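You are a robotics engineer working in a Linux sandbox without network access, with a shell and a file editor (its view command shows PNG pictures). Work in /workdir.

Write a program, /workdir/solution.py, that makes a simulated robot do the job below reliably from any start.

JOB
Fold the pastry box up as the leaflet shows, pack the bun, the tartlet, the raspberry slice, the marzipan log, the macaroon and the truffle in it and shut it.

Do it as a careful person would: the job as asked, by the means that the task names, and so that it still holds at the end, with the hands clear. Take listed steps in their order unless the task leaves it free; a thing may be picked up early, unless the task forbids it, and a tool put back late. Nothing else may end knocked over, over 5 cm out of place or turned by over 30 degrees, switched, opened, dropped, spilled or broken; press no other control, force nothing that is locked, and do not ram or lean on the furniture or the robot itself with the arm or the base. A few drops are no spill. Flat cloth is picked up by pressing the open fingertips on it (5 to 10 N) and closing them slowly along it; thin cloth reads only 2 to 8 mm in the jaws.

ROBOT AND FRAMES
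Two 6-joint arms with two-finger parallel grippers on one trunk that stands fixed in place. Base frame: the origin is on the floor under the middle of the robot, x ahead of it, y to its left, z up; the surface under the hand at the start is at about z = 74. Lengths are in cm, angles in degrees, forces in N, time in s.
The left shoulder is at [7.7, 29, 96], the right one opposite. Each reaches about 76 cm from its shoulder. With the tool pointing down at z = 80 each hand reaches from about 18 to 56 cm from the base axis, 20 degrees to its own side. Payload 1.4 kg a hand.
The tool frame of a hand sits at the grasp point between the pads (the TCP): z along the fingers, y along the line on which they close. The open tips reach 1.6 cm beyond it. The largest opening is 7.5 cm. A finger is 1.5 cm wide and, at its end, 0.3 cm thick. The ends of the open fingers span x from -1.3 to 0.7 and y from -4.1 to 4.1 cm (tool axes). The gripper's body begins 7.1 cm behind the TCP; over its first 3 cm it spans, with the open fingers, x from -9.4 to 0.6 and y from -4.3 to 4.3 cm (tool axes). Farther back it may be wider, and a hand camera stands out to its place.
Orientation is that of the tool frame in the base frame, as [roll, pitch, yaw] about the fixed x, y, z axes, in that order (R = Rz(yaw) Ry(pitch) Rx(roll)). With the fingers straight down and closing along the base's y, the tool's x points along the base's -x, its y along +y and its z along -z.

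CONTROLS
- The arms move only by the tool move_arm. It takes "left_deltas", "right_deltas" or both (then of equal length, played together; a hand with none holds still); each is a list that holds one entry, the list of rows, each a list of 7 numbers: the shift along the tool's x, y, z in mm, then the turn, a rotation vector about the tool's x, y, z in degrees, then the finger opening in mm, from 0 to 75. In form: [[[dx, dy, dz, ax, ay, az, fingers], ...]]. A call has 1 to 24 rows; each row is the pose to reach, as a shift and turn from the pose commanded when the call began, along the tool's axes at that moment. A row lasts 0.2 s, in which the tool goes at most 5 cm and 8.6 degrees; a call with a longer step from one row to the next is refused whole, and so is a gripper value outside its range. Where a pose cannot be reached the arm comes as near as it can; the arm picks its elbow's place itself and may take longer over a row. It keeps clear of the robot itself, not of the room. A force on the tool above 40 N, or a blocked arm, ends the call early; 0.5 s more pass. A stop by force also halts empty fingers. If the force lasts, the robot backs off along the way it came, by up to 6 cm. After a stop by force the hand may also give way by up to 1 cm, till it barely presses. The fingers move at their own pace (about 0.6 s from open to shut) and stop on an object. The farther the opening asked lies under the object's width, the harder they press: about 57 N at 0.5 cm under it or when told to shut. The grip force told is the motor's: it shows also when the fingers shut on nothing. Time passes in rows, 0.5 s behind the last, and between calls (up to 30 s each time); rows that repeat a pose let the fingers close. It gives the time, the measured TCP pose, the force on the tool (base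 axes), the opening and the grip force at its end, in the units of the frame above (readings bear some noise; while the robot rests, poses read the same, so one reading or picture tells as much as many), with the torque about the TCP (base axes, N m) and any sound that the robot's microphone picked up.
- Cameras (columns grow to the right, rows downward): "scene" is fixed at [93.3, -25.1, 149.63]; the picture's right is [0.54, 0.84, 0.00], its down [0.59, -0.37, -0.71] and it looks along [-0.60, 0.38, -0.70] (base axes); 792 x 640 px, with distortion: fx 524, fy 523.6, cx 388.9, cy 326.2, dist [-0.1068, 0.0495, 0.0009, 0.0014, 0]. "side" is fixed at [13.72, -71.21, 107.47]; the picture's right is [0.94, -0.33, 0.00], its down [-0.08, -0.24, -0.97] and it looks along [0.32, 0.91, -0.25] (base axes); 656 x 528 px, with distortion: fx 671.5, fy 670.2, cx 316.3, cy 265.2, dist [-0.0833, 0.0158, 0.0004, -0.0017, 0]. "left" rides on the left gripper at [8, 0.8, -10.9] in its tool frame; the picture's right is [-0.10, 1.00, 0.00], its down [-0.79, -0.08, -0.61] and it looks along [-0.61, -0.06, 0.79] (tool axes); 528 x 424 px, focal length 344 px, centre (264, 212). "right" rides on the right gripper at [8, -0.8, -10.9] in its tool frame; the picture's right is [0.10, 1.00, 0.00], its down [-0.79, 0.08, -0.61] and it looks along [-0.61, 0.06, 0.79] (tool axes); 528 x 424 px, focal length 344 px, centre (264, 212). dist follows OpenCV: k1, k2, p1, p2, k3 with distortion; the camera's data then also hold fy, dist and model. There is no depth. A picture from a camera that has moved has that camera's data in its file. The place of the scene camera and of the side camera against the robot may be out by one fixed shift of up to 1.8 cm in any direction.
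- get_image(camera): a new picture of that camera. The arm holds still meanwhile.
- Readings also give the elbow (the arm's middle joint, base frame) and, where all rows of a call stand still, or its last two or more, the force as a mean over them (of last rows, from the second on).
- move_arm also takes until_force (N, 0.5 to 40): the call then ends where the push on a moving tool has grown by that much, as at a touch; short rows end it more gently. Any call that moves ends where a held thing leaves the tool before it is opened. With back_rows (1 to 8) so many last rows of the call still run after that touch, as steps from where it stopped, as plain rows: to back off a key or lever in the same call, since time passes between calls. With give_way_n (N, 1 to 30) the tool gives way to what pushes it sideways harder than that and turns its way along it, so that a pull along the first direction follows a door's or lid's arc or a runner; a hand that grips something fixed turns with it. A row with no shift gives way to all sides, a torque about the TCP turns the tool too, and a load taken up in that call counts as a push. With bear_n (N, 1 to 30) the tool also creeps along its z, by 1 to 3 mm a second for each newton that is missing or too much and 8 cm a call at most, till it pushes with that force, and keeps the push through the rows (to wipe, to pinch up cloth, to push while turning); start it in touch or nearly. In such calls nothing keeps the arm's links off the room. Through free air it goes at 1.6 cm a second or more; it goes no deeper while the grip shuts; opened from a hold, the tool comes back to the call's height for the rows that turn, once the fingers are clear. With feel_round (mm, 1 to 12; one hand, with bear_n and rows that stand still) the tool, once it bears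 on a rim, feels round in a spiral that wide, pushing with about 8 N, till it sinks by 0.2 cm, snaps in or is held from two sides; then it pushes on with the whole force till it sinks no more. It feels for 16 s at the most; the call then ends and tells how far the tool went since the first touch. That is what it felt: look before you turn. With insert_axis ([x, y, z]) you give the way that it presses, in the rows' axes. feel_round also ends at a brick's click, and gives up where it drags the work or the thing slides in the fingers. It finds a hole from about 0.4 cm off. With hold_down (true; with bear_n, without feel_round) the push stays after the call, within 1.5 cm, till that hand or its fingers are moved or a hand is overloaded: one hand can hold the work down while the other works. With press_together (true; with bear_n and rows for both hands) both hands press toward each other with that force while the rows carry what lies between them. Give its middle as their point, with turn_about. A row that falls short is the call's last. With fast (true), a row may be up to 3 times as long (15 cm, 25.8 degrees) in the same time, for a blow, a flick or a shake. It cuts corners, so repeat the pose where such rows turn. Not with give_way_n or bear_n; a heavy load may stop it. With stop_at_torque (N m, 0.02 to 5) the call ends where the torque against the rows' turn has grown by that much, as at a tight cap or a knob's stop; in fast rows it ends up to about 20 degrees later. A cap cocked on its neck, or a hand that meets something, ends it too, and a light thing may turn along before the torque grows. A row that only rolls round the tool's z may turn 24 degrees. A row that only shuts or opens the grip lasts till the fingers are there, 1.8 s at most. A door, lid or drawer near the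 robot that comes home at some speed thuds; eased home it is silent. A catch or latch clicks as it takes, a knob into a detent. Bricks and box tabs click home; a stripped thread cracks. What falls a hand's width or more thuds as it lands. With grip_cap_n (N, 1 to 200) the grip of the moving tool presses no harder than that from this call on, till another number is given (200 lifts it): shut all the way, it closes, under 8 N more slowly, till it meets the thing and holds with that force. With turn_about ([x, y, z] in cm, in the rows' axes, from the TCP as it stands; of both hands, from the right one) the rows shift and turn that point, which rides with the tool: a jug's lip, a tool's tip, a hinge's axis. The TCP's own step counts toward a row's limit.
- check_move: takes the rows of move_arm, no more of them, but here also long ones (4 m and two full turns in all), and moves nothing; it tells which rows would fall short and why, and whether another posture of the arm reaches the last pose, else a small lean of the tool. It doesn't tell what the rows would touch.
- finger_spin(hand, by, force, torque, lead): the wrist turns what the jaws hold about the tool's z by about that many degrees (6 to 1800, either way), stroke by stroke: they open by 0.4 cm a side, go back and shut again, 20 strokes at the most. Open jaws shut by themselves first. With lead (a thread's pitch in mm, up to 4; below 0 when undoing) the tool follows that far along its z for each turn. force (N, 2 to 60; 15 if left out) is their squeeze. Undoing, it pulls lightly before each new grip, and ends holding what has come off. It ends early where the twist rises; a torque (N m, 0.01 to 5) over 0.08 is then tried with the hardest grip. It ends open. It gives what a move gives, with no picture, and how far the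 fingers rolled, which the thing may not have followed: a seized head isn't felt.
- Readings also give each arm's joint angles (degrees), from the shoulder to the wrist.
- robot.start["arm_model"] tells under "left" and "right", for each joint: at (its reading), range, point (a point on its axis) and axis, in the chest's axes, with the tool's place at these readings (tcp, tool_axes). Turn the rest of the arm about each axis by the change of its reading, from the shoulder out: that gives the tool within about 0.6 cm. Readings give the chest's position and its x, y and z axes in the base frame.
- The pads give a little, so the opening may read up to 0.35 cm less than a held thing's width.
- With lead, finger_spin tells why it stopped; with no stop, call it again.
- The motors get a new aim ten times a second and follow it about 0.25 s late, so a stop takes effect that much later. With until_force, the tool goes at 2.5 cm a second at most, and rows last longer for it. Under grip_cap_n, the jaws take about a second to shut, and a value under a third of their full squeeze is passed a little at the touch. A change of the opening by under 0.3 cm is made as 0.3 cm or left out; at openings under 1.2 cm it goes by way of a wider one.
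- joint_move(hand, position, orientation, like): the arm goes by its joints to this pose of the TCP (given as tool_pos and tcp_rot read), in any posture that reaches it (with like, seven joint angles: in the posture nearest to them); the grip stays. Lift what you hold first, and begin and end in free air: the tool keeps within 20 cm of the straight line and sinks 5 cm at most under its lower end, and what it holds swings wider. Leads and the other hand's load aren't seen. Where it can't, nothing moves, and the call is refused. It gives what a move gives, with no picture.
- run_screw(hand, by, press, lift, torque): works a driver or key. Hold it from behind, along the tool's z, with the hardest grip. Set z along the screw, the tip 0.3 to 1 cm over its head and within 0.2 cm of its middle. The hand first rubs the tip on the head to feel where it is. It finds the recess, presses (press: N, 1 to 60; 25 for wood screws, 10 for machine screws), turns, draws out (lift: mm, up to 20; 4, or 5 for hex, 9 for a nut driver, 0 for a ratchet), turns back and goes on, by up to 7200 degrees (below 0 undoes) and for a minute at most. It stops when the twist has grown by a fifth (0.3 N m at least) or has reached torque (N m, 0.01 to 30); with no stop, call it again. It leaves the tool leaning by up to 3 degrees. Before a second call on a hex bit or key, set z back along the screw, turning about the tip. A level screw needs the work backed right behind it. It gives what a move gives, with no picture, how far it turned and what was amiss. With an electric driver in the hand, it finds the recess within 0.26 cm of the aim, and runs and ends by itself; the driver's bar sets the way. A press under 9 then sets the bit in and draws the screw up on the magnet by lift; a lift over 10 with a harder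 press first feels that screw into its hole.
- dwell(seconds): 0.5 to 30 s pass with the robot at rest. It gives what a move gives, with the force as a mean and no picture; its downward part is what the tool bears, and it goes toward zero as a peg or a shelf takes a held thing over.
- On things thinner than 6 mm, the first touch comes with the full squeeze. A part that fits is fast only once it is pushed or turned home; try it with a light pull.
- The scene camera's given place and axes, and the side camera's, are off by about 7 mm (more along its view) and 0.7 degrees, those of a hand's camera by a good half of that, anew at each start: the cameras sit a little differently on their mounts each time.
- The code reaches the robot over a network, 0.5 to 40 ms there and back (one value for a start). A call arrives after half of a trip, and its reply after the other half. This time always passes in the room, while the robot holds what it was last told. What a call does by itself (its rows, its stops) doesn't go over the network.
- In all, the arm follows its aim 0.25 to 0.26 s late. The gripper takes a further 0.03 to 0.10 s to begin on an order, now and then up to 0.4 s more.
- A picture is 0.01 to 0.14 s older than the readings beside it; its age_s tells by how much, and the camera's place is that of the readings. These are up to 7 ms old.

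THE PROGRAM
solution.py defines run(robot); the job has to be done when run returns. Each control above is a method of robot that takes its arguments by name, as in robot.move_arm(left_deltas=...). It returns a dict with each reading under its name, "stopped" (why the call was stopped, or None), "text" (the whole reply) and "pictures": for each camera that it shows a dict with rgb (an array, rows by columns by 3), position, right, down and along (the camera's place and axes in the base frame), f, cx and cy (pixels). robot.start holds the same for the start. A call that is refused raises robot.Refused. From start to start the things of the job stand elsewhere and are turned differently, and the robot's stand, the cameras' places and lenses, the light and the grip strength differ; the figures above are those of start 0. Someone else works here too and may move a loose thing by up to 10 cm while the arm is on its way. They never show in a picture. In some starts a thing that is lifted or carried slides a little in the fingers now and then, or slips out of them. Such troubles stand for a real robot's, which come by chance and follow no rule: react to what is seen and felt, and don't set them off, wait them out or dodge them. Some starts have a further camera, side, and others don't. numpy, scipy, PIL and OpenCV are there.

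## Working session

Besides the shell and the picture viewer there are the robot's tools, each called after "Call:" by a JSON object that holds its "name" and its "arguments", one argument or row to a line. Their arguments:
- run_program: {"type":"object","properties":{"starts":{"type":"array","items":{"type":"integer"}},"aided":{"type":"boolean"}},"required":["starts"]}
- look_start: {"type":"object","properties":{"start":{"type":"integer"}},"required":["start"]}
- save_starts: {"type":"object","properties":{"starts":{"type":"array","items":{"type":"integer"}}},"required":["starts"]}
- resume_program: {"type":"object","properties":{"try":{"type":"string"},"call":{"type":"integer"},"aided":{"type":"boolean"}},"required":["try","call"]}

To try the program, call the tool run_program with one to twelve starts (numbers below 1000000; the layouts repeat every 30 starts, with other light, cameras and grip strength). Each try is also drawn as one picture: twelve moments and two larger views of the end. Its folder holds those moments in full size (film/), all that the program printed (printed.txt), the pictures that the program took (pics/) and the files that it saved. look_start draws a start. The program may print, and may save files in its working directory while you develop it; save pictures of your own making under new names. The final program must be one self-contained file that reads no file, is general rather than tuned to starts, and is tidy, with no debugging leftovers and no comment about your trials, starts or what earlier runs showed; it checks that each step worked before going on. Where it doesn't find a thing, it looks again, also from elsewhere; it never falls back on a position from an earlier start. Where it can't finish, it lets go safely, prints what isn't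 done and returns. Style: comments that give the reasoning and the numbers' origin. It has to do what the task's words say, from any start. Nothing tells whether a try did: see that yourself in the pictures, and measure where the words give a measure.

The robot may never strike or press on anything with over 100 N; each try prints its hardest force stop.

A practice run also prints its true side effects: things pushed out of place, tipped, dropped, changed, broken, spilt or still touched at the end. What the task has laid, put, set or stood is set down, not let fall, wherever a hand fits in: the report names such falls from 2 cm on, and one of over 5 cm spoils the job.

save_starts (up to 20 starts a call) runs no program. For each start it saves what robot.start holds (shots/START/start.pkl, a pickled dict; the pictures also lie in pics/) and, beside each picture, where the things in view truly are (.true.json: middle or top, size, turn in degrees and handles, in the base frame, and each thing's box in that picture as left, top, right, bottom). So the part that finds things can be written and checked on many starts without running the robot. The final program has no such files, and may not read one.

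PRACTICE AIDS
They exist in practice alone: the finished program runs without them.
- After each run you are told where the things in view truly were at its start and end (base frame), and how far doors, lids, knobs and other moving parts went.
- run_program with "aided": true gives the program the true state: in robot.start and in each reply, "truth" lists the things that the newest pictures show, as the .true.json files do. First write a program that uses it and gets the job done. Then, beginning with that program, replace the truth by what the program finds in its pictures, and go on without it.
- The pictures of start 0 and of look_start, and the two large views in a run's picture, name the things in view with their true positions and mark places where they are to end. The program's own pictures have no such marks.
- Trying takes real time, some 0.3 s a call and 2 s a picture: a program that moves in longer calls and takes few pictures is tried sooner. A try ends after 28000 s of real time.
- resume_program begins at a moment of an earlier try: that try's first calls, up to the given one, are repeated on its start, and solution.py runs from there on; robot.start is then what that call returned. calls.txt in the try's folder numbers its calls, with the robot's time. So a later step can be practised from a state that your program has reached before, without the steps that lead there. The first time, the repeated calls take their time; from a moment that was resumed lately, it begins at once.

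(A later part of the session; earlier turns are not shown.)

View /tmp/m.png

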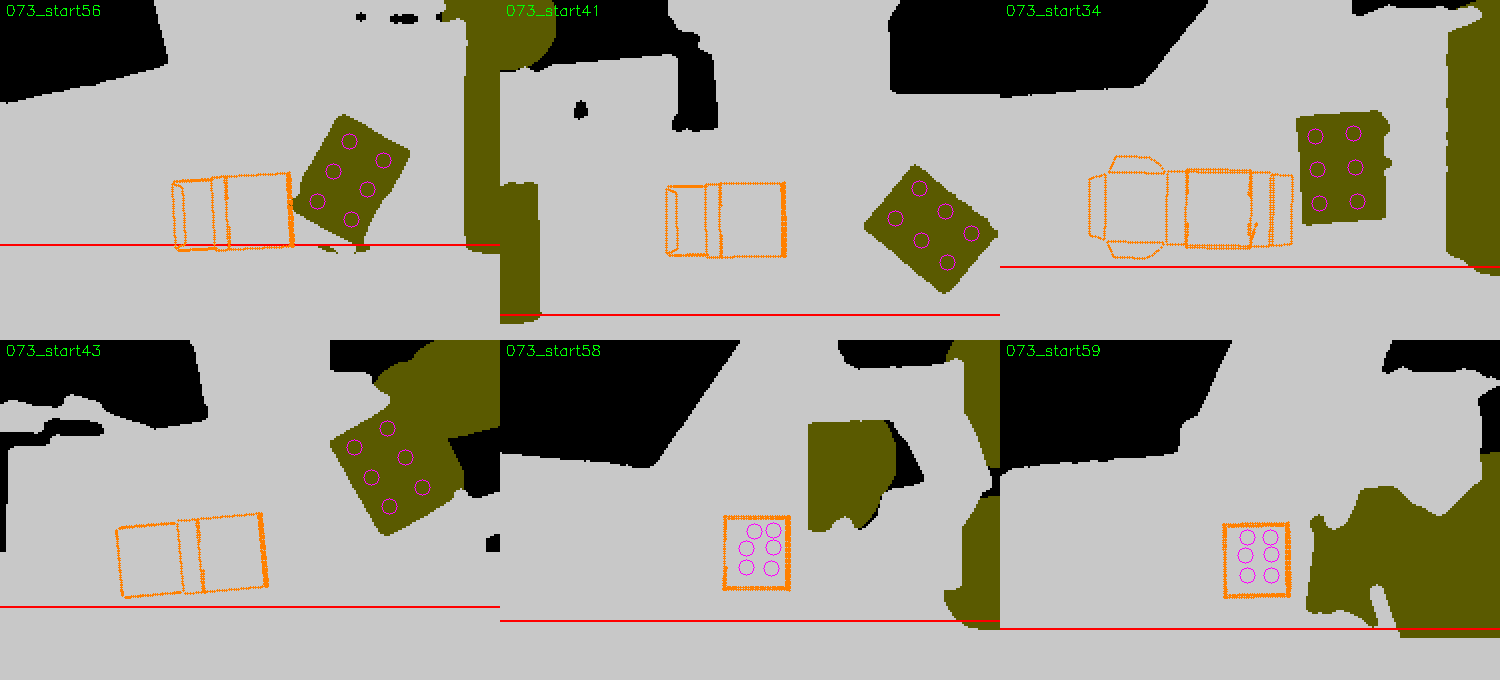

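```bash
cd /workdir && wc -l src/*.py && cat src/70_job.py
```

```text
    73 src/00_head.py
   268 src/10_arm.py
   146 src/20_model.py
   262 src/30_vision.py
    60 src/40_calibrate.py
    66 src/45_ground.py
    80 src/50_plan.py
   474 src/55_fold.py
   166 src/60_pastry.py
   120 src/65_pack.py
   451 src/70_job.py
    26 src/80_run.py
  2192 total
# ----------------------------------------------------------------------------------------- the job

def sweep(name, top=102):
    return [{name: angle} for angle in range(0, top, 3)]


SIDES = "left side", "right side"
LOCKED = {"front wall": 90, "wall top": 82, "inner wall": 98, **dict.fromkeys((*SIDES, "left front ear", "right front ear"), 90)}
FRONTS = [LOCKED] + [{"front wall": front, "wall top": top, "inner wall": inner} for front in range(0, 90, 5)
                     for top, inner in ((45, 0), (53, 0), (61, 0), (68, 2), (68, 10), (68, 20), (68, 30), (68, 40), (68, 50))]
# The wings must stand square to pass inside the side walls; the lid's flap gets a finger's help.
LID_FOLDS = {"left lid wing": 86, "right lid wing": 86, "lid flap": 74}
SHUT = {"back wall": 88, "lid": 91}
LIDS = [SHUT] + [{"back wall": back, "lid": lid} for back in range(0, 80, 4) for lid in range(0, min(back + 9, 66), 4)]


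class Job(Body):
    def __init__(self, robot):
        super().__init__(robot)
        self.box = self.mount = self.ground = None
        self.pastries = {}           # where each was last seen or put
        self.checked = False         # whether a look has just overruled a doubtful picture

    # ------------------------------------------------------------------------------------ moving

    def hook(self):
        return self.box.angles["wall top"] + self.box.angles["inner wall"]

    def lid(self):
        return self.box.angles["back wall"] + self.box.angles["lid"]

    def height(self):
        """How high the hands travel."""
        return max(11, self.box.marks()[:, 2].max() + 5) if self.box else 11

    def fits(self, arm, step, spare=3):
        return arm.margin(*self.box.step(step)[:2]) > spare

    def act(self, arm, steps, pace=0.7, **options):
        self.move(arm, [self.box.step(step) for step in steps], pace, **options)

    def park(self, arm, aside=40):
        """Up and off to the arm's own side, out of the other's way."""
        out = turn(UP, aside if arm is self.left else -aside) @ X
        goal = Step(arm.foot + 24 * out, pointing_down(np.cross(UP, out)), 0)
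        if np.linalg.norm(arm.pose()[0] - goal.tip) > 3:
            self.travel(arm, goal, self.height(), grip_cap_n=FREE_GRIP)

    def approach(self, arm, step):
        """To a pose near the box, with a last picture on the way: it tells whether the box is still
        there, and takes out what the calibration leaves in this posture."""
        self.travel(arm, self.box.step(hovering(step)), self.height(), grip_cap_n=FREE_GRIP)
        fit = fit_box([self.view(arm)], self.box, blurs=(5, 3.5, 2.5, 2, 1.5), roam=0.25)
        if fit.support > 0.55 and np.linalg.norm((fit.box.place - self.box.place)[:2]) < 0.8:
            self.box = fit.box
        elif fit.count > 50 and not self.checked:
            before = self.box.place
            self.look()
            self.checked = np.linalg.norm((self.box.place - before)[:2]) < 1
            if not self.checked:
                raise Trouble("the box has been moved")
            return self.approach(arm, step)
        self.checked = False
        self.act(arm, [step], 0.6)
        self.settle(arm, self.box.step(step))

    def retreat(self):
        """Lets go of whatever the hands hold, and draws them back the way they point."""
        for arm in (self.right, self.left):
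            for _ in range(3):
                tip, R = arm.pose()
                if tip[2] > TABLE + self.height() - 2:
                    break
                opening = min(arm.opening + 2, 7.5) if arm.opening > 0.08 else 0
                back = tip - 5 * R[:, 2]
                with suppress(Trouble):
                    self.move(arm, [Step(tip + 0.3 * UP, R, opening)] * 4 + [Step(back, R, opening), Step(back + 3 * UP, R, opening)],
                              0.4, grip_cap_n=FREE_GRIP)
                    break

    def until(self, done, attempt, guesses, what, tries=6):
        """Makes attempts, with a look after each, until the pictures show that it is done."""
        for _ in range(tries):
            if done():
                return
            try:
                attempt()
            except Trouble:
                self.retreat()
            self.look(*guesses)
        if not done():
            raise GiveUp(what)

    # ----------------------------------------------------------------------------------- looking

    def view(self, arm=None):
        """A new picture from that hand's camera, or else from the scene camera."""
        camera = arm.side if arm else "scene"
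        reply = self.robot.get_image(camera=camera)
        self.heard += reply["text"]
        return View(reply["pictures"][camera], arm, [a for a in (self.left, self.right) if a is not arm], self.mount)

    def survey(self, target, shunned=()):
        """Two pictures of the target from the left hand, as far apart as may be along both axes of the
        box, so that no edge moves along both lines of sight."""
        arm, marks, poses = self.left, self.box.point(self.box.marks()[::4]), []
        for azimuth, lean, distance in grid(np.arange(0, 360, 15), (-10, 0, 14), (33, 40)):
            step = sighting(arm, target, azimuth, lean, distance)
            hand = hand_points(arm, step)
            if (arm.margin(step.tip, step.R) > 4 and np.linalg.norm(hand[:, None] - marks, axis=2).min() > 5
                    and self.ground.room_for(np.zeros((1, 3)), hand - TABLE * UP)[0] > 4
                    and all(np.linalg.norm(step.tip - view.tip) > 6 for view in shunned)):
                poses.append((step, unit(target - step.tip - step.R @ arm.camera_place) @ self.box.R * (33 / distance) ** 0.5))
        if not poses:
            return []
        ways = np.array([way for _, way in poses])
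        apart = np.prod(abs(ways[:, None] - ways)[..., :2], -1)
        pair = [poses[k][0] for k in np.unravel_index(apart.argmax(), apart.shape)]
        views = []
        for step in sorted(pair, key=lambda step: abs(arm.joints_for(step.tip, step.R)[0] - arm.joints).max()):
            with suppress(Trouble):
                self.travel(arm, step, self.height(), grip_cap_n=FREE_GRIP)
            views.append(self.view(arm))
        return views

    def look(self, *guesses):
        """Finds the box's place, and for each list of guesses the angles of the creases that it names."""
        creases = [name for group in guesses for name in group[-1]]
        spot = np.mean([crease_of(name)[0] for name in creases or ["base"]], 0) * 0.6 + 2 * UP
        with suppress(Trouble):
            self.park(self.right)
        views, box = [], self.box
        for attempt in range(4):
            views = views[-2:] + self.survey(box.point(spot), views)
            fit = make_out(views, box, guesses)
            self.last = fit
            if fit.support > 0.55 and fit.doubt[:2].max() < 0.3:
                self.box = fit.box
                return
            if fit.support > 0.5:
                box = Box(fit.box.place, box.angles)
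            if attempt % 2 == 0 and fit.support <= 0.5:   # it may have been moved far: ask the scene camera
                with suppress(Trouble):
                    self.park(self.left)
                box = self.box = find_box([self.view()], box, 15, 60, 1.2, creases, play=(0.01, 0.01)).box
                views = []
        raise GiveUp("the box can't be made out")

    def calibrate(self, arm, doubt):
        """Each round reads the pictures anew from where the last one put the camera.  Tells whether they agree."""
        views, box, misfits = [], self.box.copy(), np.zeros(0)
        for step in calibration_steps(arm, box):
            with suppress(Trouble):
                self.travel(arm, step, self.height())
            views.append(self.view(arm))
        for _ in range(3):
            sights = [(view, sight_of_box(view, box)) for view in views]
            sights = [(view, fit) for view, fit in sights if fit.support > 0.7 and fit.count > 60]
            if len(sights) < 3:
                break
            arm.calibration, box.place, misfits = solve_calibration(arm, sights, self.box.place, doubt)
            for view in views:
                view.eye, view.axes = arm.camera(view.joints)
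        if (misfits < 2.5).sum() < max(6, len(misfits) - 1):
            arm.calibration = np.zeros(15)
            return False
        self.box = box
        return True

    def get_bearings(self):
        """Finds the blank, calibrates the left arm and the scene camera on it, and maps the table."""
        views = [View(self.robot.start["pictures"]["scene"], None, (self.left, self.right))]
        for aside in (40, 15, 30, 0):
            self.park(self.right, aside)
            views.append(self.view())
            first = find_box(views[-1:], Box((40, 17, 0)), 30, 180, 1.5, play=(0.01, 0.01))
            self.box = first.box.copy()
            calibrated = first.support > 0.45 and self.calibrate(self.left, [1.5] * 3)
            self.park(self.left)
            self.park(self.right, -15)
            views.append(self.view())
            again = fit_box(views[-1:], first.box, play=(0.01, 0.01))
            if calibrated and again.support > 0.45 and np.linalg.norm((again.box.place - first.box.place)[:2]) < 1:
                break
        else:
            raise GiveUp("the blank can't be made out")
        # The scene camera's true pose is the one from which the blank shows where the hand has found it.
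        view, R = views[-1], self.box.R @ again.box.R.T
        view.eye, view.axes = self.box.origin + R @ (view.eye - again.box.origin), R @ view.axes
        fit = fit_box([view], self.box, play=(0.8, 2), roam=0.01)
        self.mount = fit.eye, fit.axes
        for view in views:
            view.eye, view.axes = self.mount
        self.ground = Ground(views, self.box)
        self.park(self.right)

    # ----------------------------------------------------------------------------------- sliding

    def make_room(self, *needs):
        """Slides the box to where it suits the needs, unless it does already.  Gives the way for each."""
        for moves_left in range(3, -1, -1):
            worth, ways = comfort(self.ground, self.box, self.box.place[None], needs)
            walls = [(hinge._replace(point=tuple(hinge.point + along * Y)), min(self.box.angles[name], 90)) for name in SIDES
                     for hinge in hinges(name) for along in (0, -4, 4) if self.box.angles[name] > 45]
            if worth[0] > 0.55 or not walls or not moves_left:
                break
            grips = [hinge.gripping(angle, 0, 2.5) for hinge, angle in walls]
            best, grip, path = plan_slide(self.ground, self.box, self.left, grips, needs)
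            if best < worth[0] + 0.25:
                break
            self.slide(*walls[grip], path)
        return [way[0] for way in ways]

    def slide(self, hinge, angle, path):
        """Takes the box by a side wall and slides it along the path."""
        arm, at = self.left, lambda opening, depth=2.5: hinge.gripping(angle, opening, depth)
        self.park(self.right)
        self.approach(arm, at(3, 6.5))
        self.act(arm, [at(3)] + [at(0)] * 4, 0.5)
        if arm.opening < 0.08:
            raise Trouble("the fingers missed the side wall")
        self.move(arm, [Box(place).step(at(0)) for place in path])
        self.box.place = path[-1]
        self.settle(arm, self.box.step(at(0)))
        self.act(arm, [at(3)] * 3 + [at(3, 8)])
        self.look()

    # ------------------------------------------------------------------------------- the folds

    def flap_need(self, name, stage, top=134):
        """The poses for a flap that is still flat (stage 0), raised a little (1) or standing (2)."""
        length, top = FLAPS[name][2], 118 if "wing" in name or name == "wall top" else top
        poses = [lambda h: pinch_poses(h, length), lambda h: overfold_poses(h, length, top), lambda h: flatten_poses(h, length)]
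        return Need(self.left, {hinge: sum((p(hinge) for p in poses[stage:3 if "wing" in name else 2]), []) for hinge in hinges(name)})

    def fold_flap(self, name, least):
        """Folds a flap till it rests at `least` or more."""
        length, angle = FLAPS[name][2], lambda: self.box.angles[name]

        def attempt():
            stage = 0 if angle() < 17 else 2 if angle() > 62 and "wing" in name else 1
            hinge, = self.make_room(self.flap_need(name, stage, min(least / 0.62 + 12, 134)))
            if stage == 0:
                pinch_up(self, hinge, length, angle())
            elif stage == 1:
                overfold(self, hinge, length, angle(), 141)
            else:
                flatten(self, hinge, length, angle())

        self.until(lambda: angle() >= least, attempt, [sweep(name)], f"the {name} isn't folded", 9)

    def fold_sides(self):
        """The side that is easier where the blank lies comes first: it is the handle to slide it by."""
        ease = lambda name: comfort(self.ground, self.box, self.box.place[None], [self.flap_need(name, 0, 95)])[0][0]
        first, second = sorted(SIDES, key=ease, reverse=True)
        self.fold_flap(first, 50)
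        for name in (second, first):
            self.fold_flap(name, 76)

    def calibrate_right(self):
        self.make_room(hold_need(self.right, -16.5, -45), *(ear_need(self.left, name) for name in EARS))
        for _ in range(3):
            self.park(self.left)
            if self.calibrate(self.right, [0.01] * 3):
                return
            self.look()
        raise GiveUp("the right hand can't make out the box")

    def fold_ears(self):
        unfolded = lambda: [name for name in EARS if self.box.angles[name] < (85 if "back" in name else 68)]

        def attempt():
            names = unfolded()
            hold, *flips = self.make_room(hold_need(self.right, -16.5, -45), *(ear_need(self.left, name) for name in names))
            self.park(self.left)
            hold_down(self, self.right, hold)
            for name, flip in zip(names, flips):
                fold_ear(self, name, flip)
            let_go(self, self.right, hold)

        self.until(lambda: not unfolded(), attempt, [sweep(name, 112) for name in EARS], "the ears aren't folded in", 5)

    def crease_hook(self):
        def attempt():
            if self.hook() < 6:
                hinge, = self.make_room(self.flap_need("wall top", 0))
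                pinch_up(self, hinge, 5.37, self.hook(), slack=0.1)       # the inner tip stays off the wall top
            elif self.hook() < 34:
                hold, way = self.make_room(hold_need(self.left, -11.5, 24), scoop_need(self.right))
                self.park(self.right)
                hold_down(self, self.left, hold)
                scoop_hook(self, way)
                self.park(self.right)
                let_go(self, self.left, hold)
            else:
                hinge, = self.make_room(self.flap_need("wall top", 1))
                overfold(self, hinge, 5.37, self.hook(), 118, least=2.2)

        self.until(lambda: self.hook() > 54, attempt, [sweep("wall top")], "the inner wall isn't creased", 10)

    def fold_front(self):
        """A wall whose tabs have missed their slots looks locked for a minute or two, so it takes the click, too."""
        angles = lambda: self.box.angles

        def attempt():
            hold, way = self.make_room(hold_need(self.left, 2, 28), front_need(self.right))
            self.park(self.right)
            hold_down(self, self.left, hold)
            front = angles()["front wall"]
            (lift_front if front < 17 else raise_front if front < 40 else lock_front)(self, way)
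            self.park(self.right)
            let_go(self, self.left, hold)

        self.heard = ""
        self.until(lambda: angles()["front wall"] > 80 and self.hook() > 165 and "click" in self.heard, attempt, [FRONTS],
                   "the front wall isn't locked", 12)
        self.box.angles.update(LOCKED)

    def fold_back(self):
        def attempt():
            flip, skew, hold, *_ = self.make_room(*lid_needs(self), *pack_needs(self))
            self.park(self.left)
            hold_down(self, self.right, hold)
            if self.lid() < 13:
                lift_lid(self, flip)
            else:
                raise_back(self, skew)
            let_go(self, self.right, hold)

        self.until(lambda: self.lid() > 40, attempt, [LIDS], "the back wall isn't folded")

    # ---------------------------------------------------------------------------------- packing

    def look_down(self, spot):
        """A picture of the spot between the right hand's open fingers, from as nearly above as the arm can come."""
        arm, marks, poses = self.right, self.box.point(self.box.marks()), []
        for azimuth, lean in grid(np.arange(0, 360, 15), range(-25, 36, 10)):
            step = sighting(arm, np.r_[spot[:2], BOARD_TOP], azimuth, lean, 33)._replace(opening=7.5)
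            if arm.margin(step.tip, step.R) > 4 and clearance(arm, step, marks) > 4:
                poses.append((abs(lean + 15) + abs(arm.joints_for(step.tip, step.R)[0][5]) / 20, step))
        if poses:
            with suppress(Trouble):
                self.travel(arm, min(poses, key=lambda pose: pose[0])[1], self.height(), grip_cap_n=FREE_GRIP)
        return self.view(arm)

    def left_out(self):
        """The pastries that the scene camera sees outside the box, in the right arm's reach."""
        for arm in (self.left, self.right):
            self.park(arm)
        found = find_pastries(self.view(), self.right.foot[:2] + (39, 22), 36, self.box)
        return {name: place for name, place in found.items() if place[0] > self.ground.edge and not self.box.holds(place[:3])}

    def spots_for(self, name, everywhere):
        """Where the pastry was last seen, where the scene camera sees it, and then the box and all the table in reach."""
        if name in self.pastries:
            yield self.pastries[name]
        yield from (place for other, place in self.left_out().items() if other == name)
        if everywhere:
            yield self.box.place
            yield from (self.right.foot + reach * turn(UP, way)[:, 0] for reach in (42, 56, 25) for way in range(-15, 66, 20))

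    def locate(self, name, everywhere):
        """A pastry is measured near the middle of a picture.  Those still to be packed are noted on the way."""
        later = list(PASTRIES)[list(PASTRIES).index(name) + 1:]
        for spot in self.spots_for(name, everywhere):
            for _ in range(2):
                found = find_pastries(self.look_down(spot), spot, 20, self.box)
                self.pastries.update({other: found[other] for other in found if other in later and not self.box.holds(found[other][:3])})
                if name not in found:
                    break
                if np.linalg.norm(found[name][:2] - spot[:2]) < 5:
                    self.pastries[name] = found[name]
                    return found[name]
                spot = found[name]

    def slot(self, name):
        return np.r_[self.box.point(slot_of(name)[:3]), self.box.place[2] + 90]

    def box_has_stayed(self):
        """The scene camera tells this best; the hand's stands in where an arm is in its way."""
        for arm in (None, self.right):
            fit = fit_box([self.view(arm)], self.box, play=(0.01, 0.01))
            if fit.support > 0.6 and fit.count > 50:
                return np.linalg.norm((fit.box.place - self.box.place) * [1, 1, 0.1]) < 1
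        return False

    def transfer(self, name, take, put):
        """If the box has been moved meanwhile, the pastry goes back to where it was."""
        place, slot, put = pick_up(self, name, take), self.slot(name), (put[0] + self.box.place[2], put[1])
        trusted, self.checked = self.checked, False
        try:
            carry(self, grip_step(slot, *put, 0))
            if trusted or self.box_has_stayed():
                return set_down(self, name, slot, put)
        except Trouble:
            if self.right.opening < EMPTY:
                self.pastries[name] = np.r_[self.right.pose()[0][:2], place[2:]]
                raise
        carry(self, grip_step(place, *take, 0))
        set_down(self, name, place, take)
        before = self.box.place
        self.look()
        self.checked = np.linalg.norm((self.box.place - before)[:2]) < 0.7
        raise Trouble("the way into the box wasn't clear")

    def pack(self, name):
        """The walls' shade can hide a pastry.  So one that the fingers have left on the box's floor counts
        as packed unless it is seen elsewhere."""
        placed, self.pastries = False, self.pastries or self.left_out()
        for _ in range(7):
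            if not placed:
                self.make_room(*lid_needs(self), *pack_needs(self))
                self.park(self.left)
            place = self.locate(name, everywhere=not placed)
            if place is None:
                if placed:
                    return
                raise GiveUp(f"the {name} can't be found")
            inside = self.box.holds(place[:3])
            if inside and (placed or np.linalg.norm((place - self.slot(name))[:2]) < 1.5):
                return
            worth, take, put = choose_grip(self, name, place)
            if inside and worth < 0.2:
                return
            if take is None:
                raise GiveUp(f"the {name} is out of reach")
            try:
                placed = False
                self.transfer(name, take, put)
                placed = True
            except Trouble:
                self.retreat()
        raise GiveUp(f"the {name} won't go into the box")

    def pack_strays(self):
        """A last look round, in case one has come out again or the box was moved under it."""
        for name, place in self.left_out().items():
            found = find_pastries(self.look_down(place), place, 5, self.box, 1.5 * SURE)
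            if name in found and not self.box.holds(found[name][:3]):
                self.pastries[name] = found[name]
                self.pack(name)

    def shut(self):
        def attempt():
            _, skew, _, way = self.make_room(*lid_needs(self))
            self.park(self.left)
            shut_lid(self, skew, way)

        self.until(lambda: self.lid() > 172, attempt, [LIDS], "the box isn't shut", 5)
```

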